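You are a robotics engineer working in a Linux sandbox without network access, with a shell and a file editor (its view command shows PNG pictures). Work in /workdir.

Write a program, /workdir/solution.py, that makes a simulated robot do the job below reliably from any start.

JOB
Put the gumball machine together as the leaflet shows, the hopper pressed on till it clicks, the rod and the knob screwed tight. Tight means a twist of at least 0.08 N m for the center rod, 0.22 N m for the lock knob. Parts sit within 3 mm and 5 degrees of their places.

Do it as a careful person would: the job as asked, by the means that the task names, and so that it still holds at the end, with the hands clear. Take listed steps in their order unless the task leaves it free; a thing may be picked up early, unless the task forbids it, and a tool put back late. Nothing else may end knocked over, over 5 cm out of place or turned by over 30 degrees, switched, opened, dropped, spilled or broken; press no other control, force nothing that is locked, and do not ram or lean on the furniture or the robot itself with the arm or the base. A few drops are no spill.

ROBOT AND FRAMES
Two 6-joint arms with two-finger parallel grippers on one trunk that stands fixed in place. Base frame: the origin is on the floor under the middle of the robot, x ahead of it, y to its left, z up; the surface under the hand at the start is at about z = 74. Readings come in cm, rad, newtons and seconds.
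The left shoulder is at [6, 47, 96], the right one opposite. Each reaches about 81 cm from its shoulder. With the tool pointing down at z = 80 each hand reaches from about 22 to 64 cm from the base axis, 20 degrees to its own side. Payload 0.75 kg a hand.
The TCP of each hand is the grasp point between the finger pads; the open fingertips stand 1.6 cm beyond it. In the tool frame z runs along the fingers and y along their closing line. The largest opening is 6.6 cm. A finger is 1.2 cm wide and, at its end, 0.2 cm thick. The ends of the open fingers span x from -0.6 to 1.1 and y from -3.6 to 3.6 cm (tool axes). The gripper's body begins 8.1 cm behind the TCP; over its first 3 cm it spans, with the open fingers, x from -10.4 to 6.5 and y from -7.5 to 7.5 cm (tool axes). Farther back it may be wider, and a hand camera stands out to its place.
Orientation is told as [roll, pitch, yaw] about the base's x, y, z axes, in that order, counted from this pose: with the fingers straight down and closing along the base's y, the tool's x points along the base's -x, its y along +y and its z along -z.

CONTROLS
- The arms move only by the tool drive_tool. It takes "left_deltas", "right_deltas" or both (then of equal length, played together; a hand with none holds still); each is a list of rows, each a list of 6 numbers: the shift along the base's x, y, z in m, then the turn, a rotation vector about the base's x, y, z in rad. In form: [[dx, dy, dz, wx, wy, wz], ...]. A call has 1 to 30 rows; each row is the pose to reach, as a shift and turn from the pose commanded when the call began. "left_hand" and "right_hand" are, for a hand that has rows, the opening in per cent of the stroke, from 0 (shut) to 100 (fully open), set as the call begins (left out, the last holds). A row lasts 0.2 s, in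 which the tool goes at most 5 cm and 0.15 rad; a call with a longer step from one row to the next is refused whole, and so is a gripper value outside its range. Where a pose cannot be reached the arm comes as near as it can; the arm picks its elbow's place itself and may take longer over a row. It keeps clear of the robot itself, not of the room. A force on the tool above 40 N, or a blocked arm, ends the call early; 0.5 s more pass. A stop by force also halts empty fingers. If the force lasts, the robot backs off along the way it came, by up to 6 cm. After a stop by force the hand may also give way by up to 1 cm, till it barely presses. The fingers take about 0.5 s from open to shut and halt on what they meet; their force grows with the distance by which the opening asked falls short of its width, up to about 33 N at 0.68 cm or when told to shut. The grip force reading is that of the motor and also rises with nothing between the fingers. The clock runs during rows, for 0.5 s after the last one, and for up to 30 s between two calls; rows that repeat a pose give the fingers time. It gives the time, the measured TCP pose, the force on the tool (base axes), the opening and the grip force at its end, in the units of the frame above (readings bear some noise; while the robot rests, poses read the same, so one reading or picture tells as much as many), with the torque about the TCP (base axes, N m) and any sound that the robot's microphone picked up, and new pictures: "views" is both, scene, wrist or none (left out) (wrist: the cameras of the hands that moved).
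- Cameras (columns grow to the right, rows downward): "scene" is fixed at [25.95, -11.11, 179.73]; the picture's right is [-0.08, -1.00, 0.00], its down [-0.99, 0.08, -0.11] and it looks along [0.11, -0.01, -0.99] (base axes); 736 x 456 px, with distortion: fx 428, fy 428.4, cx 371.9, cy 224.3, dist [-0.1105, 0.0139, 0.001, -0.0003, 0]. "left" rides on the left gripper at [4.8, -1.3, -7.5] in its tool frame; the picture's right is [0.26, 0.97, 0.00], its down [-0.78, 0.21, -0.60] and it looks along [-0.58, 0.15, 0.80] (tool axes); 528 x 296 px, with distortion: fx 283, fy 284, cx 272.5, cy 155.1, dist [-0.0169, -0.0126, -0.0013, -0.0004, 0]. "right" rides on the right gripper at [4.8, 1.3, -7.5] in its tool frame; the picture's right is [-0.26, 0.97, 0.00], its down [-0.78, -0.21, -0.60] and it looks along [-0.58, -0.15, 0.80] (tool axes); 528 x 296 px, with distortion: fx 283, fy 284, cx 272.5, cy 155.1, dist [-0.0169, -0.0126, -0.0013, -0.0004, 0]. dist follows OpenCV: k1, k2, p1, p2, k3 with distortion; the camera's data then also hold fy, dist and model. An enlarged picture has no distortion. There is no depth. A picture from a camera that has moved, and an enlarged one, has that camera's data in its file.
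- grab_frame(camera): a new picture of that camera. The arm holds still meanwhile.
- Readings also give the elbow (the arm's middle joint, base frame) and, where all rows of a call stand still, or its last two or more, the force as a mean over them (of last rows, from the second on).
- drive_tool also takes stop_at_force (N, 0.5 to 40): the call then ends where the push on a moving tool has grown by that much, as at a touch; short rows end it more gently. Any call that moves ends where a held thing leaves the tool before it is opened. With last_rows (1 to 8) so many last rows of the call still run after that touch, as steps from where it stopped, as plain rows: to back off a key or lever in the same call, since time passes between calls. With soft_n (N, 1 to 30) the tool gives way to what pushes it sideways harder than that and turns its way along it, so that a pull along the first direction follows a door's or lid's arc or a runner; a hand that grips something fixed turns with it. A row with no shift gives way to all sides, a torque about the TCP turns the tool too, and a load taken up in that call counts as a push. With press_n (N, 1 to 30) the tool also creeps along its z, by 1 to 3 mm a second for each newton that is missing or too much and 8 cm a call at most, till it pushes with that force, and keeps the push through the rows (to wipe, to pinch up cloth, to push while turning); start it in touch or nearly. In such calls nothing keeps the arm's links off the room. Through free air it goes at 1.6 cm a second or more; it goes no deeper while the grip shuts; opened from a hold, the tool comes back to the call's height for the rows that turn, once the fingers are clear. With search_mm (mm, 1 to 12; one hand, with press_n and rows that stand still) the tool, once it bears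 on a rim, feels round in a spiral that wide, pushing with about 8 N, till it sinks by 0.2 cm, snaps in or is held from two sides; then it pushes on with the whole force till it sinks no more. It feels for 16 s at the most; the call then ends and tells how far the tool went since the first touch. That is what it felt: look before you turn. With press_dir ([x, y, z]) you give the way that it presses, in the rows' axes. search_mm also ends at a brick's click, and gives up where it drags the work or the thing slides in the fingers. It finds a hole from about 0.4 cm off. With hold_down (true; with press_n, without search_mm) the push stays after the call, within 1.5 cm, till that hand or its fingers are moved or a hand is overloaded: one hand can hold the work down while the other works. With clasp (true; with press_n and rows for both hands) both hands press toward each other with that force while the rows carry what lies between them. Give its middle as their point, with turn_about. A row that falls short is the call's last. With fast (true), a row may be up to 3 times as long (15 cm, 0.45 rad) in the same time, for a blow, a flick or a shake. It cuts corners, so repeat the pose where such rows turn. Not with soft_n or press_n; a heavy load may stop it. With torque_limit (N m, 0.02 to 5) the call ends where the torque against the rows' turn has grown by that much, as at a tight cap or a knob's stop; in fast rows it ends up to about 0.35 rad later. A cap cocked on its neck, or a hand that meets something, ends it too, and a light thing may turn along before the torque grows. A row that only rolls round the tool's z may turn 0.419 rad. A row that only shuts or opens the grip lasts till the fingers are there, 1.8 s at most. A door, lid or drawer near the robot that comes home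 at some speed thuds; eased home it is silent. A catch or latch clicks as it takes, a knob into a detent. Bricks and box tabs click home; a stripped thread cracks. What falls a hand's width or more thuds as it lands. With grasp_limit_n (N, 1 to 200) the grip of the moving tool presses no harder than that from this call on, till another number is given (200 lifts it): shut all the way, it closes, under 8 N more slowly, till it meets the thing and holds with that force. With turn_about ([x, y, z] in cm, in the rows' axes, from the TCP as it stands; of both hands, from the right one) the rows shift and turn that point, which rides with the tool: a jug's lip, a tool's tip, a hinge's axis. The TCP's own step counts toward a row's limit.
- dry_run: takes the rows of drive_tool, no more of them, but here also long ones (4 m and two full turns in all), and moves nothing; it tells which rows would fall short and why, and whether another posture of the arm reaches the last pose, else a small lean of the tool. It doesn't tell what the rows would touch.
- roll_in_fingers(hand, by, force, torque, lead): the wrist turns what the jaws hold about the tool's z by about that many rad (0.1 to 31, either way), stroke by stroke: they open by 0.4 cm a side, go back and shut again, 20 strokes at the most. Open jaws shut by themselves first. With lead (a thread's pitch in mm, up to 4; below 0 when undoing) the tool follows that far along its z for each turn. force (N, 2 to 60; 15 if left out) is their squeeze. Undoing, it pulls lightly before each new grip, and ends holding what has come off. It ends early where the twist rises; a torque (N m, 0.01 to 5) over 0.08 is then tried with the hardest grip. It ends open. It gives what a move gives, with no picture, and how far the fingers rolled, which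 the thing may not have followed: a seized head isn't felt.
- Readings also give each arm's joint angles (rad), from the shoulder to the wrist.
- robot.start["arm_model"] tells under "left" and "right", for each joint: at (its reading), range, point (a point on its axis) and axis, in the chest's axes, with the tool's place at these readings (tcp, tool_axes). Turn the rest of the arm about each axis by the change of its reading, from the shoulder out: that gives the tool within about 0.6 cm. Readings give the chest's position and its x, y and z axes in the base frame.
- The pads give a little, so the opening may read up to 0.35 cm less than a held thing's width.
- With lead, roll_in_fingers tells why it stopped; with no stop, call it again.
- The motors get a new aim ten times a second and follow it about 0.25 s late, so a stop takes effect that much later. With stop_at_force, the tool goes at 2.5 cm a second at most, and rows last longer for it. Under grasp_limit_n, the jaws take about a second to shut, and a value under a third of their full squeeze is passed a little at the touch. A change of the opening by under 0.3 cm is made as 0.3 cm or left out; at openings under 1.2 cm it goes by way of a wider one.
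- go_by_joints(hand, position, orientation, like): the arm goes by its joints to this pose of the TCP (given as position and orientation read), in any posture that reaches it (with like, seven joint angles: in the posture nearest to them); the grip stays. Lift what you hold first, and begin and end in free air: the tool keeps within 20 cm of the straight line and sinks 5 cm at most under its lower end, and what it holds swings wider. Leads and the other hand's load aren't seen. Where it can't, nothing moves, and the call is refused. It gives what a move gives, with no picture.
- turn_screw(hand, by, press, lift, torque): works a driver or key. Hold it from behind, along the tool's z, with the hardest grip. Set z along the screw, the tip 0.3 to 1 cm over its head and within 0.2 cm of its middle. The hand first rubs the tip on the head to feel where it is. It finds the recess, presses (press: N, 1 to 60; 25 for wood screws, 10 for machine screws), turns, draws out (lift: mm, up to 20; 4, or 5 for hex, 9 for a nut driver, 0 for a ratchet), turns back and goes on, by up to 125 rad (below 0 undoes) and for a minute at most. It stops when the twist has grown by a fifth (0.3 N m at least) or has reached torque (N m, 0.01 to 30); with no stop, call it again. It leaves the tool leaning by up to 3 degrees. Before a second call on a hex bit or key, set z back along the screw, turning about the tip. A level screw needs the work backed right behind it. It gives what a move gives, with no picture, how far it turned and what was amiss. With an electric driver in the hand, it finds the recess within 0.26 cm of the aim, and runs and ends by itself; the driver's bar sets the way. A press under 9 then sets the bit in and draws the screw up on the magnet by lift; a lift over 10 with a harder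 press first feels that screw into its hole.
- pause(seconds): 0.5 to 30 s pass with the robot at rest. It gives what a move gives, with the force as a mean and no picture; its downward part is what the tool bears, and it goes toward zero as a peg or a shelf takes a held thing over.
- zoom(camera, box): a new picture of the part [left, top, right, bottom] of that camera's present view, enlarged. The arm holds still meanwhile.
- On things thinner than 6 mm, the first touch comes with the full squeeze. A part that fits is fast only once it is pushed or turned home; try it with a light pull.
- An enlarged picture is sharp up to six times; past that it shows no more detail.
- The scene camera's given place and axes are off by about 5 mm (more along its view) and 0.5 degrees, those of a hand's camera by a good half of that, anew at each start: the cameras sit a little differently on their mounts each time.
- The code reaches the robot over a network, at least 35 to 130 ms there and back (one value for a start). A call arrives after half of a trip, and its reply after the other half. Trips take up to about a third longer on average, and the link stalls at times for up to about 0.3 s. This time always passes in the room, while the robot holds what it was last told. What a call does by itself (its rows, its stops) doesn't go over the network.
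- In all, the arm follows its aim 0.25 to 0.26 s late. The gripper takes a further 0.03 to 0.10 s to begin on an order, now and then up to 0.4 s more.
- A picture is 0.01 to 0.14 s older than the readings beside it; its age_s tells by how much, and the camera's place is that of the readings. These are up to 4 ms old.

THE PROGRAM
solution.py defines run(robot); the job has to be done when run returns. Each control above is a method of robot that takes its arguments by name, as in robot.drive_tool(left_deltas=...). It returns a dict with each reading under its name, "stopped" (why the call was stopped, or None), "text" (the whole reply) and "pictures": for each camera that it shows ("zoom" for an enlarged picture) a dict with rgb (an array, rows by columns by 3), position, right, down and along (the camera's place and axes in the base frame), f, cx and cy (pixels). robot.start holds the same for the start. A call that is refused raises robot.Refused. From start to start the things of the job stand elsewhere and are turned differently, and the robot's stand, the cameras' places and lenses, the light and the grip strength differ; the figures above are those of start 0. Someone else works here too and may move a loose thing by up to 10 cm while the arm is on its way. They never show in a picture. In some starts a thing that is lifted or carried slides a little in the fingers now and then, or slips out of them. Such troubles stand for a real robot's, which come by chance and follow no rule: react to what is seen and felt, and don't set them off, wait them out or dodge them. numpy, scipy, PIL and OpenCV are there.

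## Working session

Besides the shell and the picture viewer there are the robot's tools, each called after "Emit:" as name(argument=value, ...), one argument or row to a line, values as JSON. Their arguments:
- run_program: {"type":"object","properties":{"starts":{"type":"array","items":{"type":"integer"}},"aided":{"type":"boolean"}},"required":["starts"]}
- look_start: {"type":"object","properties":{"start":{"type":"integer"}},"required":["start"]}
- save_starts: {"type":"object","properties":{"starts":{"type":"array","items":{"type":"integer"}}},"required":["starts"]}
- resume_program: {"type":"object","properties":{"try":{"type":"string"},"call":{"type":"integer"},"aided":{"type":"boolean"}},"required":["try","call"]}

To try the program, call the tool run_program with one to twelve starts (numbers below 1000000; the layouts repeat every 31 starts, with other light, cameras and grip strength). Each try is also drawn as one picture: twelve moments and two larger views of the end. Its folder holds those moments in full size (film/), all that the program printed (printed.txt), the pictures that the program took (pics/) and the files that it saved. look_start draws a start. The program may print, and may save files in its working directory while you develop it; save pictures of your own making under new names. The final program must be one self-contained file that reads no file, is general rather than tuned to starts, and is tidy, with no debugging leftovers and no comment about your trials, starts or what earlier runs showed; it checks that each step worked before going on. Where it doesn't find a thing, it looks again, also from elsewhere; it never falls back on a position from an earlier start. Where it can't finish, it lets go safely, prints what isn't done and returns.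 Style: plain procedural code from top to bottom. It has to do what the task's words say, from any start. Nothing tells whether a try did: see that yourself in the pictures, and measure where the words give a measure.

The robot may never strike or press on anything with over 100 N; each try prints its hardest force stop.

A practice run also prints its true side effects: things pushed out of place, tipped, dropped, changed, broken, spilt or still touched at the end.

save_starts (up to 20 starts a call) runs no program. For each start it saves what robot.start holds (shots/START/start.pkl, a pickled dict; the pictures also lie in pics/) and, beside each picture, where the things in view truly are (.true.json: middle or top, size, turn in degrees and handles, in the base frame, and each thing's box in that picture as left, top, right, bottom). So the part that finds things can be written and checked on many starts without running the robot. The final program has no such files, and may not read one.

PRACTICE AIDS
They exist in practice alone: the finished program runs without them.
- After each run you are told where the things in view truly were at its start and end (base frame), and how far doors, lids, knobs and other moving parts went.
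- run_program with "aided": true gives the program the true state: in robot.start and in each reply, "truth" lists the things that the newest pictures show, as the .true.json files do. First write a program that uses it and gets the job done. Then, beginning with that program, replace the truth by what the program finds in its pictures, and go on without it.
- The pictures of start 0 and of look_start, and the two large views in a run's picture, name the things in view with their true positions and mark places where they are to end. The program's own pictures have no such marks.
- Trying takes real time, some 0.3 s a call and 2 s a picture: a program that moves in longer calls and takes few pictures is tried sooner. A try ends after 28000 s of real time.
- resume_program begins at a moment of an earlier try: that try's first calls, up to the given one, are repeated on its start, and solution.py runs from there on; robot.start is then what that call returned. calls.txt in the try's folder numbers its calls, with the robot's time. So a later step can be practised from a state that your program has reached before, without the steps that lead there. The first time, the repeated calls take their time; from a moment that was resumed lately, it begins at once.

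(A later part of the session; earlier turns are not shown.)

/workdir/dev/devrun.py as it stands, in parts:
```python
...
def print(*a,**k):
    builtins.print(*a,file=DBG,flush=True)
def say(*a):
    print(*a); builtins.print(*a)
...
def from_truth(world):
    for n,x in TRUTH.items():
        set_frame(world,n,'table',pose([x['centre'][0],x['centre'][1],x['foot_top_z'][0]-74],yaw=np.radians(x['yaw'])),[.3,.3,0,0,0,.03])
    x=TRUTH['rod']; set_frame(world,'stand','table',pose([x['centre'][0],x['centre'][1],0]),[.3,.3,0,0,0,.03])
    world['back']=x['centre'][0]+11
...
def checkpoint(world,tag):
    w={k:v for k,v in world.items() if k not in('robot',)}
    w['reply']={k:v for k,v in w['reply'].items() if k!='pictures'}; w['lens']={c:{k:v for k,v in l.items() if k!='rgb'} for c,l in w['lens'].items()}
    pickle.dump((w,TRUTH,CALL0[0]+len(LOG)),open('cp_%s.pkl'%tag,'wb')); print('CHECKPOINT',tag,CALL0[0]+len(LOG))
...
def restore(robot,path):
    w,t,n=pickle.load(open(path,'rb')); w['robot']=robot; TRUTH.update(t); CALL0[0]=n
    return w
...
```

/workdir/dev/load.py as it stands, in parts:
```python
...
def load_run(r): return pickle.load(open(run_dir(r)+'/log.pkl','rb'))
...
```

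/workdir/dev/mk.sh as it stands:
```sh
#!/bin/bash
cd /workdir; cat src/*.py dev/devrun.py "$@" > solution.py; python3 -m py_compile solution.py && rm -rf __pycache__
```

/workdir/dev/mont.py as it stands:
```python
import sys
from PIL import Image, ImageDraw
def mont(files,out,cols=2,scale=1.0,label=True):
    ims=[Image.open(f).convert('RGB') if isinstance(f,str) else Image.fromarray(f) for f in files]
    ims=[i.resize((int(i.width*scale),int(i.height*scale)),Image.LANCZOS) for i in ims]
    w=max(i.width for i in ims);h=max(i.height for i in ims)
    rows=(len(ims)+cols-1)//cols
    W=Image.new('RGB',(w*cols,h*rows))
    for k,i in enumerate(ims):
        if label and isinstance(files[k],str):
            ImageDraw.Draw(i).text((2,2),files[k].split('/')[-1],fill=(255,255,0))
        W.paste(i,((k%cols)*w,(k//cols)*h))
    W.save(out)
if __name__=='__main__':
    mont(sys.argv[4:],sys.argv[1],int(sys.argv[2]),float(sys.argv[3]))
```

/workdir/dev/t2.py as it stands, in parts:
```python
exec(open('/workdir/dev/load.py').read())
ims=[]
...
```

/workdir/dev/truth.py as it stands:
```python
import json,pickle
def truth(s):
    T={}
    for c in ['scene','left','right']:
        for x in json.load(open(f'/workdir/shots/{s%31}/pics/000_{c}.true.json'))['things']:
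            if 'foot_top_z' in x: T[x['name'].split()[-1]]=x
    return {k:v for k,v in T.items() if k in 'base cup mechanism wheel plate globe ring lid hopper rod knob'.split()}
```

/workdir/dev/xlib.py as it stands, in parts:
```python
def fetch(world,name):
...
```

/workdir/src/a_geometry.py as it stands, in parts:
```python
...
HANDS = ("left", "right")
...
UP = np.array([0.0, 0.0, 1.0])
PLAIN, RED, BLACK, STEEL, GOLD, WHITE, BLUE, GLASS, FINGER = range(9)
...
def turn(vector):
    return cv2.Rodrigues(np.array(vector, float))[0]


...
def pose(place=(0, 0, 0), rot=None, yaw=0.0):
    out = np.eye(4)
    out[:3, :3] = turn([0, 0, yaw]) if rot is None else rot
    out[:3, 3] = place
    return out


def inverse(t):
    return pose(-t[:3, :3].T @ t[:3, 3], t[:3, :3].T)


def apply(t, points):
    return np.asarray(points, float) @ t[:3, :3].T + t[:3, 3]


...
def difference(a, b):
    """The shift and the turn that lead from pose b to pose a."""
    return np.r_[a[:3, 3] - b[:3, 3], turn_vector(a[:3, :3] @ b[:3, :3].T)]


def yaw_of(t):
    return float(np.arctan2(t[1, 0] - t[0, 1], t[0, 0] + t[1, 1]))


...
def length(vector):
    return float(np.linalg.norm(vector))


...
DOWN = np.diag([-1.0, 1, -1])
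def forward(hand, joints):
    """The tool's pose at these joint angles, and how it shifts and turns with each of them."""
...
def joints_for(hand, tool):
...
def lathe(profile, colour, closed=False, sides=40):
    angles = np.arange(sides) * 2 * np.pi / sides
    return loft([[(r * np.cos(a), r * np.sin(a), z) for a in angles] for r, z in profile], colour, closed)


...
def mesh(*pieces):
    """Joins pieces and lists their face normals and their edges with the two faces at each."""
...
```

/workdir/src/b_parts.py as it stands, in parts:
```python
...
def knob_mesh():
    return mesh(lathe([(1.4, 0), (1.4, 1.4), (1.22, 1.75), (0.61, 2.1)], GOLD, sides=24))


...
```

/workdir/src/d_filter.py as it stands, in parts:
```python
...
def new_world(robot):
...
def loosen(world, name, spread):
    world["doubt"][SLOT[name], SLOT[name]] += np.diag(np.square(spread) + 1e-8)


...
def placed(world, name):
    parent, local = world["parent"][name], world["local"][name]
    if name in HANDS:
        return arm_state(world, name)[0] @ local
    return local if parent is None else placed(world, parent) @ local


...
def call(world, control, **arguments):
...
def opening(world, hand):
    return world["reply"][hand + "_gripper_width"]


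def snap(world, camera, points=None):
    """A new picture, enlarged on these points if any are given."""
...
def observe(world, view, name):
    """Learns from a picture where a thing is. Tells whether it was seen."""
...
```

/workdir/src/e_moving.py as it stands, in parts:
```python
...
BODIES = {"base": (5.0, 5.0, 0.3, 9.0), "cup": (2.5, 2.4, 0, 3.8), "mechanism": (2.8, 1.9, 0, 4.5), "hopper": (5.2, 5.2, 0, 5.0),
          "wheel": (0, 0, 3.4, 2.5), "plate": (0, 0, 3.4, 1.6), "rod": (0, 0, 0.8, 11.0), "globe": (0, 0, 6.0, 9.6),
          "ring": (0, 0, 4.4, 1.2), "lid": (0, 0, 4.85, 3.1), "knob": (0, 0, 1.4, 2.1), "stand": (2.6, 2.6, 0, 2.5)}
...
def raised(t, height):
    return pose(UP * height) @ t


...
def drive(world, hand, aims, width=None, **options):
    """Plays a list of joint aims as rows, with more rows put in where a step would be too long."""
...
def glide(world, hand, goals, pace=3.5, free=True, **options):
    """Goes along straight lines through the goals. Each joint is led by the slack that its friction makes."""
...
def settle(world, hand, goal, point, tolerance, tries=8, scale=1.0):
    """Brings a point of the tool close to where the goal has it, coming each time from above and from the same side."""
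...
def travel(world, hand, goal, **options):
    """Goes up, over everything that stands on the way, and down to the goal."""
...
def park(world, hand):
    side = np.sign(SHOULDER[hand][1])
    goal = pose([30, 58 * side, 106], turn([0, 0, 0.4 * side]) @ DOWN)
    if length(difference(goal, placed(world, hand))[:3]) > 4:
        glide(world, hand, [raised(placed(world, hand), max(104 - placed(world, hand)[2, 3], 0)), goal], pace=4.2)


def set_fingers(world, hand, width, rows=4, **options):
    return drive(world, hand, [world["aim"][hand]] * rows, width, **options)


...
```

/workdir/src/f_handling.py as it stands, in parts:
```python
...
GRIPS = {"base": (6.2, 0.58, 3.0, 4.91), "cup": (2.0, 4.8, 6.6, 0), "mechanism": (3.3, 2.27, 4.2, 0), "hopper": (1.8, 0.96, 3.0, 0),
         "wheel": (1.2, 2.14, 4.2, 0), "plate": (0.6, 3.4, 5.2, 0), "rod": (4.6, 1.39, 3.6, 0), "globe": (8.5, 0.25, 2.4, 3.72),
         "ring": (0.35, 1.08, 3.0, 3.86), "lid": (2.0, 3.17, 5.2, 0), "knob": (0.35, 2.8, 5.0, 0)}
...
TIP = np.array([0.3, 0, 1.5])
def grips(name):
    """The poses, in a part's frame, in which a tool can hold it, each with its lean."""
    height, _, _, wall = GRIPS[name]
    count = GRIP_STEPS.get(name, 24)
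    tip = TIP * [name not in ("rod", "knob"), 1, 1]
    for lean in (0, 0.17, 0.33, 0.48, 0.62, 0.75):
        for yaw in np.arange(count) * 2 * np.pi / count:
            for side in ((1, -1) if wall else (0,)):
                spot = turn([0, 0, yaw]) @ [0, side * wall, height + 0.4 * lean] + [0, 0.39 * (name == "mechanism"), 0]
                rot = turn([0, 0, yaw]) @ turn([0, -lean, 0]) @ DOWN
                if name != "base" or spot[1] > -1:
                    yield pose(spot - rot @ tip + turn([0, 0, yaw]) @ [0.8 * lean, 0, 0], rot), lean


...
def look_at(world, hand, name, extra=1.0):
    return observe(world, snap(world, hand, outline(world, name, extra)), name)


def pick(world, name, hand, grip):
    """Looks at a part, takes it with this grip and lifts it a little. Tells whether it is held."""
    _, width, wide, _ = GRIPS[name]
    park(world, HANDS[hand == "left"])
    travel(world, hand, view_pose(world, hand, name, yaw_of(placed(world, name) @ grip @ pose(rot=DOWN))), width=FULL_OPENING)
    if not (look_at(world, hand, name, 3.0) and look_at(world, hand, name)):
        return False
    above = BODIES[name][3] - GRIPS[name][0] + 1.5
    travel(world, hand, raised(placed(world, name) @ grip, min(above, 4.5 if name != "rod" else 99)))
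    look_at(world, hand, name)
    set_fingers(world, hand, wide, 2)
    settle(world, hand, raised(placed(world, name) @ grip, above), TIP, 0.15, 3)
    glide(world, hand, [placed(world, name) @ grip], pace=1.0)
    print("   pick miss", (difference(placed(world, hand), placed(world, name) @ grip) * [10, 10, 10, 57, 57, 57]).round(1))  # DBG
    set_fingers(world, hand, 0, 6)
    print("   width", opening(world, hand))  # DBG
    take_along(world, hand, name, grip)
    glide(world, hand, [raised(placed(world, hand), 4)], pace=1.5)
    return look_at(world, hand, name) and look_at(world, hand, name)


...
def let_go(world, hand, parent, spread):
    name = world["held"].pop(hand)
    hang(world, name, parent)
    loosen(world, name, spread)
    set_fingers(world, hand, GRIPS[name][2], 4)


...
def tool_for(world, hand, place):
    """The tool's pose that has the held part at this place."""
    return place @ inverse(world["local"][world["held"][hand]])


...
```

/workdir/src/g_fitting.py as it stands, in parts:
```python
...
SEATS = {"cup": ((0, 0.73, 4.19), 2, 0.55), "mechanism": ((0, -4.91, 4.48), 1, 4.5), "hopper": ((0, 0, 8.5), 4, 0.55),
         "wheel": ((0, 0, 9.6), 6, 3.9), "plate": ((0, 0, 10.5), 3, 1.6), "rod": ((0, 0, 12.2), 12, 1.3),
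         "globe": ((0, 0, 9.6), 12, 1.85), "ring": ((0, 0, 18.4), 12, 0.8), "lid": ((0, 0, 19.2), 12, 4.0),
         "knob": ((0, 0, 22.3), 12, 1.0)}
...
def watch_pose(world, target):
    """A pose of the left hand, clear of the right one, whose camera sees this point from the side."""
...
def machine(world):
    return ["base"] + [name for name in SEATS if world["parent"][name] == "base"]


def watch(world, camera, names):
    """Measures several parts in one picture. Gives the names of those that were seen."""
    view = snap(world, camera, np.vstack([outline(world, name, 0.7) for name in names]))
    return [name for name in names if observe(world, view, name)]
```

View /tmp/a.png

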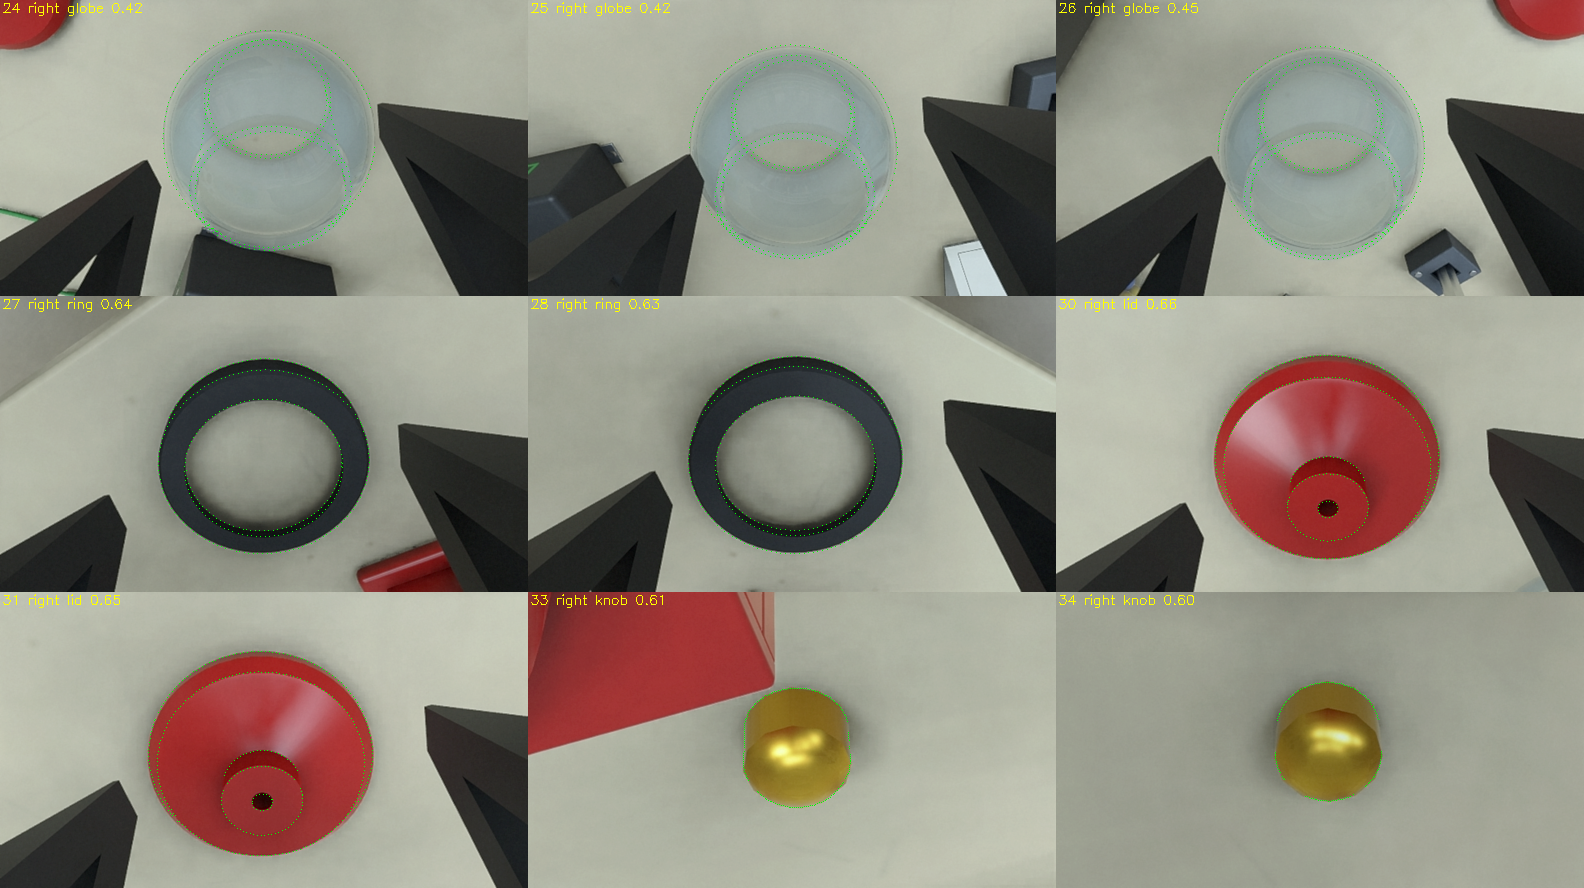

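```bash
cd /workdir && python3 - <<'E'
p='src/f_handling.py'; s=open(p).read()
s=s.replace('''    tip = TIP * [name not in ("rod", "knob"), 1, 1]
''','''    tip = TIP * [0.5 if name in ("rod", "knob") else 1, 1, 1]
''')
s=s.replace('"rod": (4.6, 1.39, 3.6, 0)','"rod": (4.6, 1.39, 4.6, 0)')
s=s.replace('''    settle(world, hand, raised(placed(world, name) @ grip, above), TIP, 0.15, 3)
    glide(world, hand, [placed(world, name) @ grip], pace=1.0)
''','''    settle(world, hand, raised(placed(world, name) @ grip, above), TIP, 0.25, 2)
    glide(world, hand, [raised(placed(world, name) @ grip, 0.3)], pace=1.0)
    look_at(world, hand, name)
    settle(world, hand, placed(world, name) @ grip, TIP, 0.08, 4, 0.7)
''')
open(p,'w').write(s)
p='dev/devrun.py'; s=open(p).read()
s=s.replace("yaw=np.radians(x['yaw'])),[.3,.3,0,0,0,.03])\n    x=TRUTH['rod']","yaw=np.radians(x['yaw']-90*(n=='rod'))),[.3,.3,0,0,0,.03])\n    x=TRUTH['rod']")
open(p,'w').write(s)
p='dev/load.py'; s=open(p).read()
s=s.replace("yaw=np.radians(x['yaw'])),[.3,.3,0,0,0,.03])","yaw=np.radians(x['yaw']-90*(n=='rod'))),[.3,.3,0,0,0,.03])")
open(p,'w').write(s)
p='src/b_parts.py'; s=open(p).read()
s=s.replace("return mesh(lathe([(1.4, 0), (1.4, 1.4), (1.22, 1.75), (0.61, 2.1)], GOLD, sides=24))","return mesh(lathe([(1.39, 0), (1.39, 1.4), (1.22, 1.75), (0.61, 2.1)], GOLD, sides=24))")
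open(p,'w').write(s)
E
cat > dev/xlib2.py <<'E'
HOST={'cup':'base','mechanism':'base','hopper':'base','wheel':'hopper','plate':'wheel','rod':'hopper','globe':'hopper','ring':'globe','lid':'rod','knob':'rod'}
def seat_of(world,name,seat):
    B=placed(world,'base'); H=placed(world,HOST[name]); S=B@seat
    if HOST[name]!='base':
        z=(inverse(H)@S)[2,3]; S[:3,3]=apply(H,[0,0,z])
    return S
def rel2(world,name,seat):
    return (difference(placed(world,name),seat_of(world,name,seat))*[10,10,10,57,57,57]).round(1)
def true_w(name):
    x=TRUTH[name]; h=TRUTH.get('hopper',TRUTH['base']); b=TRUTH['base']
    return 'TRUE %s foot %.1f yaw %.0f tilt %d base %s %s'%((np.array(x['centre'])-b['centre'])[:2].round(1),x['foot_top_z'][0]-74,x['yaw'],x['tilt'],b['centre'][:2],b['yaw'])
def focus(world,cam,name,seat,r):
    c=apply(seat_of(world,name,seat),[0,0,SEATS[name][2]])
    pts=c+np.mgrid[-r:r:2j,-r:r:2j,-3:3:2j].reshape(3,-1).T*[.75,.75,1]
    v=snap(world,cam,pts); return [n for n in [name]+machine(world)[::-1] if observe(world,v,n)]
def hover2(world,name,seat,r=4.5):
    entry=SEATS[name][2]; S=lambda:seat_of(world,name,seat)
    top=max(entry+2,max(placed(world,n)[2,3]+BODIES[n][3] for n in machine(world))+1-S()[2,3])
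    travel(world,'right',tool_for(world,'right',raised(S(),top)))
    W=watch_pose(world,S()[:3,3]+UP*entry); travel(world,'left',W,width=6.6)
    loosen(world,name,[.05,.05,.05,.01,.01,.01])
    names=machine(world)+[name]
    watch(world,'left',names); watch(world,'right',names[::-1]); print(' hover',rel2(world,name,seat),true_w(name))
    glide(world,'right',[tool_for(world,'right',raised(S(),entry+1))],pace=1.5)
    for k in range(2):
        foot=world['local'][name][:3,3]
        ok=settle(world,'right',tool_for(world,'right',raised(S(),entry+.35)),foot,.05,8)
        a=rel2(world,name,seat); focus(world,'left',name,seat,r); focus(world,'right',name,seat,r); say(' settled',ok,a,rel2(world,name,seat),true_w(name))
def lower2(world,name,seat,to,pace=.5,r=4.5):
    q=glide(world,'right',[tool_for(world,'right',raised(seat_of(world,name,seat),to))],pace=pace,free=False)
    a=rel2(world,name,seat); loosen(world,name,[.05,.05,.05,.015,.015,.015]); focus(world,'left',name,seat,r); focus(world,'right',name,seat,r)
    say(' lowered to',to,a,rel2(world,name,seat),true_w(name),q['right_ft_force'],opening(world,'right'))
E
cat > dev/x6.py <<'E'
def main(robot):
    world=restore(robot,'/workdir/runs/017_start8/cp_a.pkl'); name='rod'
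    world['local']['rod']=world['local']['rod']@pose(yaw=-np.radians(87))
    seat=fetch(world,name); print(world['local']['rod'][:3,3]); hover2(world,name,seat); world['seat']=seat; call(world,'pause',seconds=.5); checkpoint(world,'b')
    for to in (1.1,.7,.3): lower2(world,name,seat,to)
    call(world,'pause',seconds=.5); checkpoint(world,'c')
E
dev/mk.sh dev/xlib.py dev/xlib2.py dev/x6.py && echo built
```

```text
built
```

Emit:
resume_program(
  try="017_start8",
  call=380,
  aided=true,
)

```text
start 8: the program ran to its end; ended at 659 s after 52 calls; force stops 0; side effects: gum rod is still touched; picture: runs/019_start8/film.png
truly, at the start (base frame, cm): machine base middle [46.7, -16.3, 78.5], turned -91.0 degrees; coin cup middle [35.6, -6.9, 75.9], turned -178.0 degrees; coin mechanism middle [29.0, 11.3, 76.2], turned -101.0 degrees; candy wheel middle [63.8, -5.4, 75.2], turned -75.0 degrees; brush plate middle [53.9, 8.7, 74.8], turned 17.0 degrees; globe middle [56.4, -44.5, 78.8], turned 139.0 degrees; sealing ring middle [32.3, -23.5, 74.6], turned -44.0 degrees; machine lid middle [39.2, -41.7, 75.5], turned 56.0 degrees; hopper middle [41.8, 9.2, 76.5], turned 164.0 degrees; center rod middle [58.3, -27.5, 79.9], turned 90.0 degrees; lock knob middle [60.7, -13.8, 75.0], turned -14.0 degrees
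truly, at the end (base frame, cm): machine base middle [46.8, -16.3, 78.5], turned -91.0 degrees; coin mechanism middle [41.7, -16.2, 80.6], turned -91.0 degrees; candy wheel middle [46.9, -16.3, 84.9], turned -91.0 degrees; brush plate middle [46.6, -16.4, 85.3], turned -92.0 degrees; globe middle [56.4, -44.5, 78.8], turned 139.0 degrees; sealing ring middle [32.3, -23.5, 74.6], turned -44.0 degrees; machine lid middle [39.2, -41.7, 75.5], turned 56.0 degrees; hopper middle [46.8, -16.3, 85.0], turned 89.0 degrees; center rod middle [46.8, -16.2, 92.4], turned 179.0 degrees; gumball machine leaflet middle [80.5, -12.8, 87.3], turned -88.0 degrees; price flag middle [68.8, 39.0, 78.8], turned -90.0 degrees; green tray middle [51.6, 44.5, 75.4], turned -90.0 degrees
 settled True [ 0.1  0.5 17.1  0.2 -0.2 -0. ] [-0.  -0.5 15.6  0.1 -0.1 -0.2] TRUE [-0.1 -0.1] foot 13.7 yaw 178 tilt 1 base [46.8, -16.3] -91.0
 settled False [-0.7 -0.2 15.6  0.   0.1 -0.1] [-0.7 -1.  14.8 -0.   0.2 -0.2] TRUE [-0.1 -0.1] foot 13.6 yaw 178 tilt 0 base [46.8, -16.3] -91.0
 lowered to 1.1 [-0.2 -0.5 12.2 -0.1  0.3 -0.2] [-0.1 -0.5 11.6  0.1  0.4 -0.2] TRUE [ 0.  -0.1] foot 13.4 yaw 178 tilt 0 base [46.8, -16.3] -91.0 [-0.7, 0.2, 1.1] 1.3
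 lowered to 0.7 [ 0.2  0.9  7.8  0.1 -0.2  0.1] [-0.   0.3  7.8 -0.1  0.3 -0.1] TRUE [0. 0.] foot 12.9 yaw 178 tilt 0 base [46.8, -16.3] -91.0 [3.3, 0.9, 3.9] 1.28
 lowered to 0.3 [ 0.7  0.9  7.8 -0.  -0.3  0.1] [ 0.1  0.2  7.8 -0.2  0.4 -0.1] TRUE [0.  0.1] foot 12.9 yaw 179 tilt 0 base [46.8, -16.3] -91.0 [0.8, -0.4, 13.3] 1.28
```

```bash
cd /workdir && grep CHECK runs/019_start8/dbg.txt; grep "pick miss" runs/019_start8/dbg.txt; cat > dev/x7.py <<'E'
def main(robot):
    world=restore(robot,'/workdir/runs/019_start8/cp_c.pkl'); name='rod'; seat=world['seat']
    lower2(world,name,seat,.6)
    for k in range(5):
        r=call(world,'roll_in_fingers',hand='right',by=6.28,force=15,lead=1.5,torque=0.13)
        call(world,'grab_frame',camera='left')
        say(k,r['text'][-260:].replace('\n',' | ') if k==0 else '',r['stopped'],r['right_position'],r['right_orientation'],r['right_ft_force'],r['right_moment'],r['right_gripper_width'],r['clock'],true_w(name))
        if k==0: print(r['text'][:1500]); print({a:b for a,b in r.items() if a not in('truth','text')})
E
dev/mk.sh dev/xlib.py dev/xlib2.py dev/x7.py && echo built
```

```text
CHECKPOINT b 422
CHECKPOINT c 432
   pick miss [ 0.5  0.9 -0.8  0.2 -0.1  0. ]
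built
```

Emit:
resume_program(
  try="019_start8",
  call=432,
  aided=true,
)

```text
start 8: the program ran to its end; ended at 809 s after 13 calls; force stops 0; side effects: none; picture: runs/020_start8/film.png
truly, at the start (base frame, cm): machine base middle [46.7, -16.3, 78.5], turned -91.0 degrees; coin cup middle [35.6, -6.9, 75.9], turned -178.0 degrees; coin mechanism middle [29.0, 11.3, 76.2], turned -101.0 degrees; candy wheel middle [63.8, -5.4, 75.2], turned -75.0 degrees; brush plate middle [53.9, 8.7, 74.8], turned 17.0 degrees; globe middle [56.4, -44.5, 78.8], turned 139.0 degrees; sealing ring middle [32.3, -23.5, 74.6], turned -44.0 degrees; machine lid middle [39.2, -41.7, 75.5], turned 56.0 degrees; hopper middle [41.8, 9.2, 76.5], turned 164.0 degrees; center rod middle [58.3, -27.5, 79.9], turned 90.0 degrees; lock knob middle [60.7, -13.8, 75.0], turned -14.0 degrees
truly, at the end (base frame, cm): machine base middle [46.8, -16.3, 78.5], turned -92.0 degrees; coin mechanism middle [41.7, -16.2, 80.7], turned -92.0 degrees; candy wheel middle [46.8, -16.3, 85.0], turned -92.0 degrees; brush plate middle [46.5, -16.4, 85.4], turned -93.0 degrees; globe middle [56.4, -44.5, 78.8], turned 139.0 degrees; sealing ring middle [32.3, -23.5, 74.6], turned -44.0 degrees; machine lid middle [39.2, -41.7, 75.5], turned 56.0 degrees; hopper middle [46.8, -16.3, 85.1], turned 88.0 degrees; center rod middle [46.8, -16.3, 92.1], turned -85.0 degrees; lock knob middle [60.7, -13.8, 75.0], turned -14.0 degrees; gumball machine leaflet middle [80.5, -12.8, 87.3], turned -88.0 degrees; price flag middle [68.8, 39.0, 78.8], turned -90.0 degrees; green tray middle [51.6, 44.5, 75.4], turned -90.0 degrees
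 lowered to 0.6 [-0.1  1.   8.1  0.2 -0.   0. ] [ 0.2  0.3  7.7 -0.1  0.3  0.1] TRUE [0. 0.] foot 12.9 yaw 179 tilt 0 base [46.8, -16.3] -91.0 [4.8, 3.2, 2.2] 1.28
0 right_gripper_force: 0.0 | right_joint angles: [0.623, 0.559, 0.0, 1.21, 0.04, 1.353, 0.119] | right_elbow: [23.0, -34.79, 118.31] | chest position: [-0.0, -0.01, 96.01] | chest axes: [[1.0, 0.0, 0.0], [0.0, 1.0, 0.0], [0.0, 0.0, 1.0]] | fingers rolled: 6.283 | strokes: 4 None [46.79, -16.72, 92.45] [0.042, -0.016, 0.496] [0.6, 0.4, 0.4] [0.01, 0.03, -0.01] 2.23 688.9 TRUE [0. 0.] foot 12.8 yaw -180 tilt 0 base [46.8, -16.3] -91.0
1  None [46.88, -16.58, 91.1] [0.042, -0.022, 0.52] [-1.9, -2.0, -0.2] [-0.01, 0.03, 0.0] 4.22 723.8 TRUE [0. 0.] foot 12.7 yaw -178 tilt 0 base [46.8, -16.3] -91.0
2  it has come off its thread and is still held [46.64, -16.66, 90.16] [0.018, -0.042, 1.04] [1.6, 0.1, 1.6] [0.01, 0.19, 0.02] 1.34 763.3 TRUE [-0.2  0.1] foot 12.8 yaw -86 tilt 1 base [46.8, -16.3] -92.0
3  None [46.5, -16.63, 90.25] [-0.018, 0.04, -2.086] [0.1, -0.2, -0.7] [-0.03, 0.05, -0.02] 2.23 782.1 TRUE [0. 0.] foot 12.7 yaw -87 tilt 0 base [46.8, -16.3] -92.0
4  None [46.51, -16.68, 90.37] [-0.016, 0.04, -2.079] [0.2, -0.2, 0.3] [-0.02, 0.1, 0.02] 2.23 808.6 TRUE [0. 0.] foot 12.6 yaw -85 tilt 0 base [46.8, -16.3] -92.0
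```

```bash
cd /workdir && grep -v "^   obs" runs/020_start8/dbg.txt | cut -c1-600 | grep -v "^left\|^truth\|^chest" | head -40
```

```text
 lowered to 0.6 [-0.1  1.   8.1  0.2 -0.   0. ] [ 0.2  0.3  7.7 -0.1  0.3  0.1] TRUE [0. 0.] foot 12.9 yaw 179 tilt 0 base [46.8, -16.3] -91.0 [4.8, 3.2, 2.2] 1.28
   #4 roll_in_fingers: fingers rolled: 6.283 | strokes: 4
0 right_gripper_force: 0.0 | right_joint angles: [0.623, 0.559, 0.0, 1.21, 0.04, 1.353, 0.119] | right_elbow: [23.0, -34.79, 118.31] | chest position: [-0.0, -0.01, 96.01] | chest axes: [[1.0, 0.0, 0.0], [0.0, 1.0, 0.0], [0.0, 0.0, 1.0]] | fingers rolled: 6.283 | strokes: 4 None [46.79, -16.72, 92.45] [0.042, -0.016, 0.496] [0.6, 0.4, 0.4] [0.01, 0.03, -0.01] 2.23 688.9 TRUE [0. 0.] foot 12.8 yaw -180 tilt 0 base [46.8, -16.3] -91.0
clock: 688.9
right_position: [46.79, -16.72, 92.45]
right_orientation: [0.042, -0.016, 0.496]
right_ft_force: [0.6, 0.4, 0.4]
right_mean force: [0.45, 0.31, -0.95]
right_moment: [0.01, 0.03, -0.01]
right_gripper_width: 2.23
right_gripper_force: 0.0
right_joint angles: [0.623, 0.559, 0.0, 1.21, 0.04, 1.353, 0.119]
right_elbow: [23.0, -34.79, 118.31]
fingers rolled: 6.283
strokes: 4
{'stopped': None, 'clock': 688.9, 'left_position': [46.29, 8.76, 97.89], 'left_orientation': [-0.059, -0.482, -1.531], 'left_ft_force': [0.0, 0.6, -0.6], 'left_mean force': [-0.45, 0.4, 0.14], 'left_moment': [0.0, -0.02, 0.01], 'left_gripper_width': 6.58, 'left_gripper_force': 0.1, 'left_joint angles': [0.613, 0.538, 0.0, 1.138, 0.44, 1.239, -1.031], 'left_elbow': [22.69, 35.2, 118.7], 'right_position': [46.79, -16.72, 92.45], 'right_orientation': [0.042, -0.016, 0.496], 'right_ft_force': [0.6, 0.4, 0.4], 'right_mean force': [0.45, 0.31, -0.95], 'right_moment': [0.01, 0.03, -0.01], 'right_grip
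   #6 roll_in_fingers: fingers rolled: 6.283 | strokes: 4
1  None [46.88, -16.58, 91.1] [0.042, -0.022, 0.52] [-1.9, -2.0, -0.2] [-0.01, 0.03, 0.0] 4.22 723.8 TRUE [0. 0.] foot 12.7 yaw -178 tilt 0 base [46.8, -16.3] -91.0
   #8 roll_in_fingers: heard: pop | fingers rolled: 5.76 | strokes: 4 | stopped: it has come off its thread and is still held
2  it has come off its thread and is still held [46.64, -16.66, 90.16] [0.018, -0.042, 1.04] [1.6, 0.1, 1.6] [0.01, 0.19, 0.02] 1.34 763.3 TRUE [-0.2  0.1] foot 12.8 yaw -86 tilt 1 base [46.8, -16.3] -92.0
   #10 roll_in_fingers: fingers rolled: 6.283 | strokes: 3
3  None [46.5, -16.63, 90.25] [-0.018, 0.04, -2.086] [0.1, -0.2, -0.7] [-0.03, 0.05, -0.02] 2.23 782.1 TRUE [0. 0.] foot 12.7 yaw -87 tilt 0 base [46.8, -16.3] -92.0
   #12 roll_in_fingers: fingers rolled: 6.283 | strokes: 3
4  None [46.51, -16.68, 90.37] [-0.016, 0.04, -2.079] [0.2, -0.2, 0.3] [-0.02, 0.1, 0.02] 2.23 808.6 TRUE [0. 0.] foot 12.6 yaw -85 tilt 0 base [46.8, -16.3] -92.0
cpu 1 calls 13
```

```bash
cd /workdir && dev/py -c "
from load import *
s=pickle.load(open('shots/0/start.pkl','rb'))
for j in s['arm_model']['right']['joints'] if 'joints' in s['arm_model']['right'] else s['arm_model']['right']: print(j)
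"; python3 dev/mont.py /tmp/a.png 3 1.0 runs/020_start8/pics/*_left.png; ls runs/020_start8/pics/*_left.png
```

```text
at
range
point
axis
slides
tcp
tool_axes
runs/020_start8/pics/490_left.png
runs/020_start8/pics/492_left.png
runs/020_start8/pics/495_left.png
runs/020_start8/pics/497_left.png
runs/020_start8/pics/500_left.png
```

View /tmp/a.png

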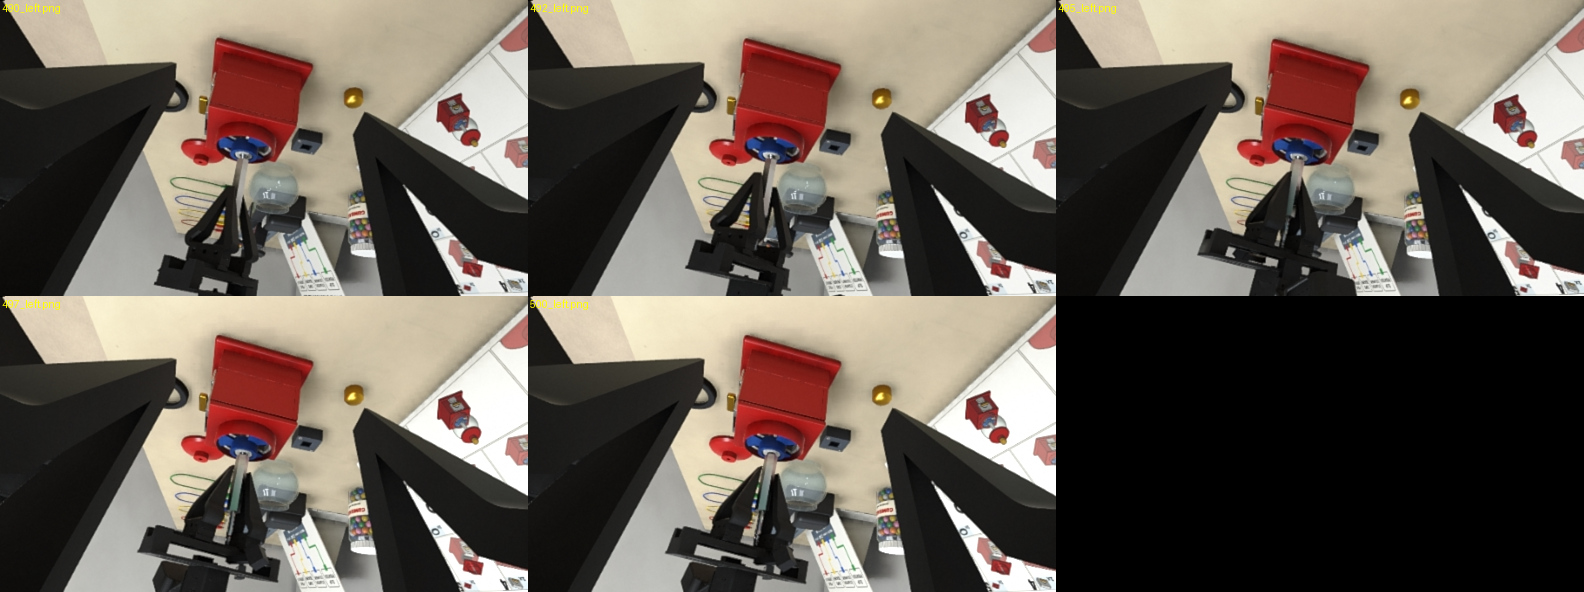

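```bash
cd /workdir && dev/py -c "
from load import *
s=pickle.load(open('shots/0/start.pkl','rb'))
print(s['arm_model']['right']['range'],s['arm_model']['right']['at'])
L=load_run('020')['log']
for n,kw,r in L:
    if 'right_position' in r: print(n,r['right_joint angles'],r['right_moment'],r['right_ft_force'])
"
```

```text
[[-3.05433, 3.05433], [-1.81514, 1.22173], [0.0, 0.0], [0.03491, 3.10669], [-3.05433, 3.05433], [-1.8326, 2.19911], [-3.05433, 3.05433]] [0.89204, 0.21904, 0.0, 1.4001, 0.00122, 1.53188, 0.88925]
drive_tool [0.621, 0.574, 0.0, 1.168, 0.047, 1.395, 0.141] [-0.12, 0.22, -0.03] [4.8, 3.2, 2.2]
roll_in_fingers [0.623, 0.559, 0.0, 1.21, 0.04, 1.353, 0.119] [0.01, 0.03, -0.01] [0.6, 0.4, 0.4]
roll_in_fingers [0.625, 0.571, 0.0, 1.234, 0.042, 1.311, 0.093] [-0.01, 0.03, 0.0] [-1.9, -2.0, -0.2]
roll_in_fingers [0.628, 0.567, 0.0, 1.272, 0.033, 1.271, -0.422] [0.01, 0.19, 0.02] [1.6, 0.1, 1.6]
roll_in_fingers [0.632, 0.565, 0.0, 1.274, 0.033, 1.272, 2.707] [-0.03, 0.05, -0.02] [0.1, -0.2, -0.7]
roll_in_fingers [0.63, 0.564, 0.0, 1.272, 0.031, 1.276, 2.7] [-0.02, 0.1, 0.02] [0.2, -0.2, 0.3]
```

```bash
cd /workdir && cat > dev/x7.py <<'E'
def roll(world,hand,angle,sink=0,step=.13,**o):
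    a=world['aim'][hand]; b=joints_for(hand,raised(forward(hand,a)[0],-sink))+[0,0,0,0,0,angle]
    n=int(abs(angle)/step)+1
    return drive(world,hand,list(np.linspace(a,b,n+1)[1:]),**o)
def J(world): return joints_for('right',world['read']['right'])
def main(robot):
    world=restore(robot,'/workdir/runs/019_start8/cp_c.pkl'); name='rod'; seat=world['seat']; hand='right'
    lower2(world,name,seat,.6); 
    grip=inverse(world['local'][name]); grip=pose([0,0,grip[2,3]],turn([0,0,yaw_of(grip@pose(rot=DOWN))])@DOWN)
    for k in range(11):
        j0=J(world); ang=2.65-j0[5]
        r=roll(world,hand,ang,.15,torque_limit=.06); j1=J(world)
        call(world,'grab_frame',camera='left')
        say(k,r['stopped'],((j1-j0)*57.3).round(1),r['right_ft_force'],r['right_moment'],opening(world,hand),true_w(name))
        if r['stopped']: break
        if k==0: let_go(world,hand,'hopper',[.03,.03,.03,.01,.01,.02])
        else:
            world['local'][name]=world['local'][name]@pose([0,0,-(j1-j0)[5]/62.8],yaw=-(j1-j0)[5]); loosen(world,name,[.01,.01,.02,.005,.005,.05]); set_fingers(world,hand,4.6)
        roll(world,hand,-5*np.pi/3,-.15)
        focus(world,'right',name,seat,4.5); look_at(world,hand,name); focus(world,'left',name,seat,4.5)
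        T=placed(world,name); H=placed(world,hand)
        goal=min([T@pose(yaw=i*np.pi/3)@grip for i in range(6)],key=lambda g:length(difference(g,H)[3:]))
        print(' off',(difference(H,goal)*[10,10,10,57,57,57]).round(1))
        ok=settle(world,hand,goal,TIP*[0,1,1],.06,5,.7); print(' off',ok,(difference(placed(world,hand),goal)*[10,10,10,57,57,57]).round(1))
        set_fingers(world,hand,0,7,grasp_limit_n=15)
    call(world,'pause',seconds=.5); checkpoint(world,'d')
E
dev/mk.sh dev/xlib.py dev/xlib2.py dev/x7.py && echo built
```

```text
built
```

Emit:
resume_program(
  try="019_start8",
  call=432,
  aided=true,
)

```text
start 8: the program ran to its end; ended at 925 s after 111 calls; force stops 0; side effects: gum rod is still touched; picture: runs/021_start8/film.png
truly, at the start (base frame, cm): machine base middle [46.7, -16.3, 78.5], turned -91.0 degrees; coin cup middle [35.6, -6.9, 75.9], turned -178.0 degrees; coin mechanism middle [29.0, 11.3, 76.2], turned -101.0 degrees; candy wheel middle [63.8, -5.4, 75.2], turned -75.0 degrees; brush plate middle [53.9, 8.7, 74.8], turned 17.0 degrees; globe middle [56.4, -44.5, 78.8], turned 139.0 degrees; sealing ring middle [32.3, -23.5, 74.6], turned -44.0 degrees; machine lid middle [39.2, -41.7, 75.5], turned 56.0 degrees; hopper middle [41.8, 9.2, 76.5], turned 164.0 degrees; center rod middle [58.3, -27.5, 79.9], turned 90.0 degrees; lock knob middle [60.7, -13.8, 75.0], turned -14.0 degrees
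truly, at the end (base frame, cm): machine base middle [46.9, -16.2, 78.5], turned -91.0 degrees; coin mechanism middle [41.7, -16.2, 80.7], turned -91.0 degrees; candy wheel middle [47.6, -16.3, 84.9], turned -90.0 degrees; brush plate middle [47.3, -16.4, 85.4], turned -91.0 degrees; globe middle [56.4, -44.5, 78.8], turned 139.0 degrees; sealing ring middle [32.3, -23.5, 74.6], turned -44.0 degrees; machine lid middle [39.2, -41.7, 75.5], turned 56.0 degrees; hopper middle [47.5, -16.3, 85.1], turned 90.0 degrees; center rod middle [47.5, -16.3, 91.9], turned -173.0 degrees; lock knob middle [60.7, -13.8, 75.0], turned -14.0 degrees; gumball machine leaflet middle [80.5, -12.8, 87.3], turned -88.0 degrees; price flag middle [68.8, 39.0, 78.8], turned -90.0 degrees; green tray middle [51.6, 44.5, 75.4], turned -90.0 degrees
 lowered to 0.6 [-0.1  1.   8.1  0.2 -0.   0. ] [ 0.2  0.4  7.5 -0.1  0.3  0.2] TRUE [0. 0.] foot 12.9 yaw 179 tilt 0 base [46.8, -16.3] -91.0 [4.8, 3.2, 2.2] 1.28
0 None [  1.3   3.   -5.2  -3.1   6.6 144.6] [-4.2, -5.3, -8.3] [0.25, 0.07, 0.02] 1.3 TRUE [0.  0.1] foot 12.9 yaw 36 tilt 0 base [46.8, -16.3] -91.0
1 None [  1.2  -1.2   2.3  -2.9  -2.2 301.3] [-2.8, -2.4, 0.6] [0.04, 0.07, 0.01] 1.34 TRUE [ 0.  -0.2] foot 13.0 yaw 95 tilt 2 base [46.8, -16.2] -91.0
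2 None [  1.4  -0.8   2.   -2.9  -2.  302. ] [-2.7, -1.3, 1.0] [0.04, 0.05, 0.02] 1.33 TRUE [ 0.2 -0.2] foot 12.8 yaw 155 tilt 2 base [46.8, -16.2] -91.0
3 None [  1.1  -1.3   2.4  -2.5  -2.3 300.1] [-2.9, -0.5, 0.7] [0.07, -0.03, 0.06] 1.33 TRUE [ 0.5 -0.2] foot 12.8 yaw -146 tilt 2 base [46.8, -16.2] -91.0
4 None [  1.2  -1.    2.   -2.6  -2.  300.9] [-0.5, -0.4, 0.5] [0.01, 0.08, 0.01] 1.33 TRUE [ 0.6 -0.1] foot 12.6 yaw -86 tilt 1 base [46.8, -16.2] -91.0
5 None [  1.   -0.9   1.9  -2.6  -1.9 301.7] [-3.2, -1.8, 0.2] [0.01, -0.01, 0.05] 1.34 TRUE [ 0.6 -0.1] foot 12.5 yaw -26 tilt 0 base [46.8, -16.2] -91.0
6 None [  1.1  -1.3   2.6  -2.6  -2.6 302.9] [-3.3, -0.8, 0.1] [0.1, -0.06, 0.01] 1.33 TRUE [ 0.6 -0.1] foot 12.5 yaw 34 tilt 1 base [46.8, -16.2] -91.0
7 stopped in row 8 (right hand): the torque grew by the amount asked; the commanded pose is now the measured one [  0.9  -4.1   7.4  -2.6  -8.3 208.6] [-0.6, -0.9, -0.2] [-0.16, 0.09, -0.1] 1.34 TRUE [ 0.6 -0.1] foot 12.4 yaw -173 tilt 1 base [46.9, -16.2] -91.0
```

```bash
cd /workdir && cat > dev/x8.py <<'E'
def roll(world,hand,angle,sink=0,step=.13,**o):
    a=world['aim'][hand]; b=joints_for(hand,raised(forward(hand,a)[0],-sink))+[0,0,0,0,0,angle]
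    n=int(abs(angle)/step)+1
    return drive(world,hand,list(np.linspace(a,b,n+1)[1:]),**o)
def J(world): return np.array(world['reply']['right_joint angles'])[[0,1,3,4,5,6]]
def test(world,tag):
    j0=J(world); out=[]
    for a in (-np.pi/2,-np.pi/2,np.pi/2,np.pi/2):
        roll(world,'right',a); out.append(((J(world)-j0)*57.3).round(1)[:5].tolist())
    say(tag,out,'bias',(world['bias']['right']*57.3).round(1))
def main(robot):
    world=new_world(robot); hand='right'; park(world,'left')
    test(world,'start')
    goal=pose([46,-16,97],turn([0,0,.2])@DOWN); glide(world,hand,[goal]); settle(world,hand,goal,TIP,.1,3); test(world,'moved')
    r=robot.dry_run(right_deltas=[[0,0,0,0,0,.1],[.9,0,0,0,0,0]]); say(r['text'][-400:])
    j0=J(world); p0=world['read'][hand]
    r=glide(world,hand,[raised(goal,4)],stop_at_force=.5,free=False); say(r['stopped'],difference(world['read'][hand],p0))
    p1=world['read'][hand]; set_fingers(world,hand,6.6); say('after',difference(world['read'][hand],p1)*[1,1,1,57,57,57])
    test(world,'stop+bias')
    r=glide(world,hand,[raised(goal,4)],stop_at_force=.5,free=False); say(r['stopped'])
    world['aim'][hand]=joints_for(hand,world['read'][hand]); test(world,'stop')
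    r=call(world,'go_by_joints',hand=hand,position=[46,-16,99],orientation=[0,0,.2]); world['aim'][hand]=joints_for(hand,pose([46,-16,99],turn([0,0,.2])@DOWN)); say(r['right_position'],r['right_orientation'])
    test(world,'go')
E
dev/mk.sh dev/x8.py && echo built
```

```text
built
```

Emit:
run_program(
  starts=[8],
)

```text
start 8: the program ran to its end; ended at 79 s after 29 calls; force stops 0; side effects: none; picture: runs/022_start8/film.png
truly, at the start (base frame, cm): machine base middle [46.7, -16.3, 78.5], turned -91.0 degrees; coin cup middle [35.6, -6.9, 75.9], turned -178.0 degrees; coin mechanism middle [29.0, 11.3, 76.2], turned -101.0 degrees; candy wheel middle [63.8, -5.4, 75.2], turned -75.0 degrees; brush plate middle [53.9, 8.7, 74.8], turned 17.0 degrees; globe middle [56.4, -44.5, 78.8], turned 139.0 degrees; sealing ring middle [32.3, -23.5, 74.6], turned -44.0 degrees; machine lid middle [39.2, -41.7, 75.5], turned 56.0 degrees; hopper middle [41.8, 9.2, 76.5], turned 164.0 degrees; center rod middle [58.3, -27.5, 79.9], turned 90.0 degrees; lock knob middle [60.7, -13.8, 75.0], turned -14.0 degrees
truly, at the end (base frame, cm): machine base middle [46.7, -16.3, 78.5], turned -91.0 degrees; coin cup middle [35.6, -6.9, 75.9], turned -178.0 degrees; coin mechanism middle [29.0, 11.3, 76.2], turned -101.0 degrees; candy wheel middle [63.8, -5.4, 75.2], turned -75.0 degrees; brush plate middle [53.9, 8.7, 74.8], turned 17.0 degrees; globe middle [56.4, -44.5, 78.8], turned 139.0 degrees; sealing ring middle [32.3, -23.5, 74.6], turned -44.0 degrees; machine lid middle [39.2, -41.7, 75.5], turned 56.0 degrees; hopper middle [41.8, 9.2, 76.5], turned 164.0 degrees; center rod middle [58.3, -27.5, 79.9], turned 90.0 degrees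; lock knob middle [60.7, -13.8, 75.0], turned -14.0 degrees; gumball machine leaflet middle [80.5, -12.8, 87.3], turned -88.0 degrees; green tray middle [51.6, 44.5, 75.4], turned -90.0 degrees
start [[0.0, 0.0, 0.0, 0.3, 0.4], [0.2, 0.2, -0.6, -0.1, 0.9], [0.0, 0.2, -0.3, 0.2, 0.6], [-0.1, 0.2, -0.3, 0.2, 0.3]] bias [0. 0. 0. 0. 0. 0.]
moved [[0.0, 0.5, -0.2, -0.1, 0.6], [0.1, 0.9, -0.7, -0.7, 0.8], [0.0, 0.9, -0.6, -0.4, 0.8], [0.0, 0.9, 0.3, -0.1, 0.0]] bias [ 0.3 -0.5 -0.3 -0.2 -0.4  0.4]
right hand would fall short: row 2 (row 2: the arm is stretched; short by 82.3 cm and 0.087 rad; no clear posture reaches the last pose from here)
stopped in row 1 (right hand): the force on the tool changed by as much as was asked; the commanded pose now lies on the row's line, as far along as the tool got [ 0.04 -0.03  0.11 -0.   -0.   -0.01]
after [ 0.01  0.   -0.02  0.    0.    0.  ]
stop+bias [[-0.1, 0.0, -0.5, 0.2, 0.5], [0.2, 0.2, -1.3, -0.3, 1.1], [0.0, 0.4, -1.1, 0.0, 0.9], [0.0, 0.4, 0.2, 0.1, -0.4]] bias [ 0.3 -0.5 -0.3 -0.2 -0.4  0.4]
stopped in row 1 (right hand): the force on the tool changed by as much as was asked; the commanded pose now lies on the row's line, as far along as the tool got
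stop [[-0.6, 0.6, -1.9, 1.8, 2.4], [0.0, 2.3, -4.8, -0.1, 5.5], [-0.6, 2.3, -2.6, 1.7, 2.7], [-0.1, 1.0, 0.4, 0.1, -0.4]] bias [ 0.3 -0.5 -0.3 -0.2 -0.4  0.4]
[45.96, -16.18, 96.35] [-0.024, 0.047, 0.203]
go [[0.0, -0.1, -0.6, 0.1, 0.2], [0.1, -0.2, -0.5, 0.0, 0.3], [0.1, -0.3, -0.2, 0.0, 0.1], [0.1, -0.4, -0.7, 0.2, 0.6]] bias [ 0.3 -0.5 -0.3 -0.2 -0.4  0.4]
```

```bash
cd /workdir && cat > /tmp/s.py <<'E'
from load import *
s=pickle.load(open('shots/8/start.pkl','rb'))
P={h:pose(s[h+'_position'],DOWN) for h in HANDS}
def go(log):
    for n,kw,r in log:
        if n=='drive_tool':
            assert not r['stopped']
            for h in HANDS:
                if h+'_deltas' in kw:
                    d=np.array(kw[h+'_deltas'][-1]); P[h]=pose(P[h][:3,3]+100*d[:3],turn(d[3:])@P[h][:3,:3])
def fix(src,dst):
    w,t,n=pickle.load(open(src,'rb'))
    for h in HANDS:
        a=joints_for(h,P[h]); print(h,((a-w['aim'][h])*57.3).round(1),(w['bias'][h]*57.3).round(1))
        w['bias'][h]=w['bias'][h]+a-w['aim'][h]; w['aim'][h]=a
    pickle.dump((w,t,n),open(dst,'wb'))
go(load_run('013')['log'][:316]); go(load_run('017')['log'][:64]); fix('runs/017_start8/cp_a.pkl','dev/cp_a.pkl')
go(load_run('019')['log']); fix('runs/019_start8/cp_c.pkl','dev/cp_c.pkl')
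E
dev/py /tmp/s.py; sed -i 's#/workdir/runs/019_start8/cp_c.pkl#/workdir/dev/cp_c.pkl#' dev/x7.py; dev/mk.sh dev/xlib.py dev/xlib2.py dev/x7.py && echo built
```

```text
left [-1.  -0.5  0.4  1.2 -0.4 -0.5] [ 0.6 -0.   0.8 -0.6 -1.3  0.1]
right [-0.5  0.9 -4.6  2.   3.8  0.2] [ 0.8 -0.8  3.1 -2.3 -3.9  0.4]
left [-0.3 -0.9  1.7  0.2 -2.   0.5] [ 0.3 -0.2  0.1 -0.1 -0.2  0.1]
right [-0.2 -0.8 -2.   0.3  0.6 -0.1] [ 0.3  1.   0.5 -0.5 -0.4  0.4]
built
```

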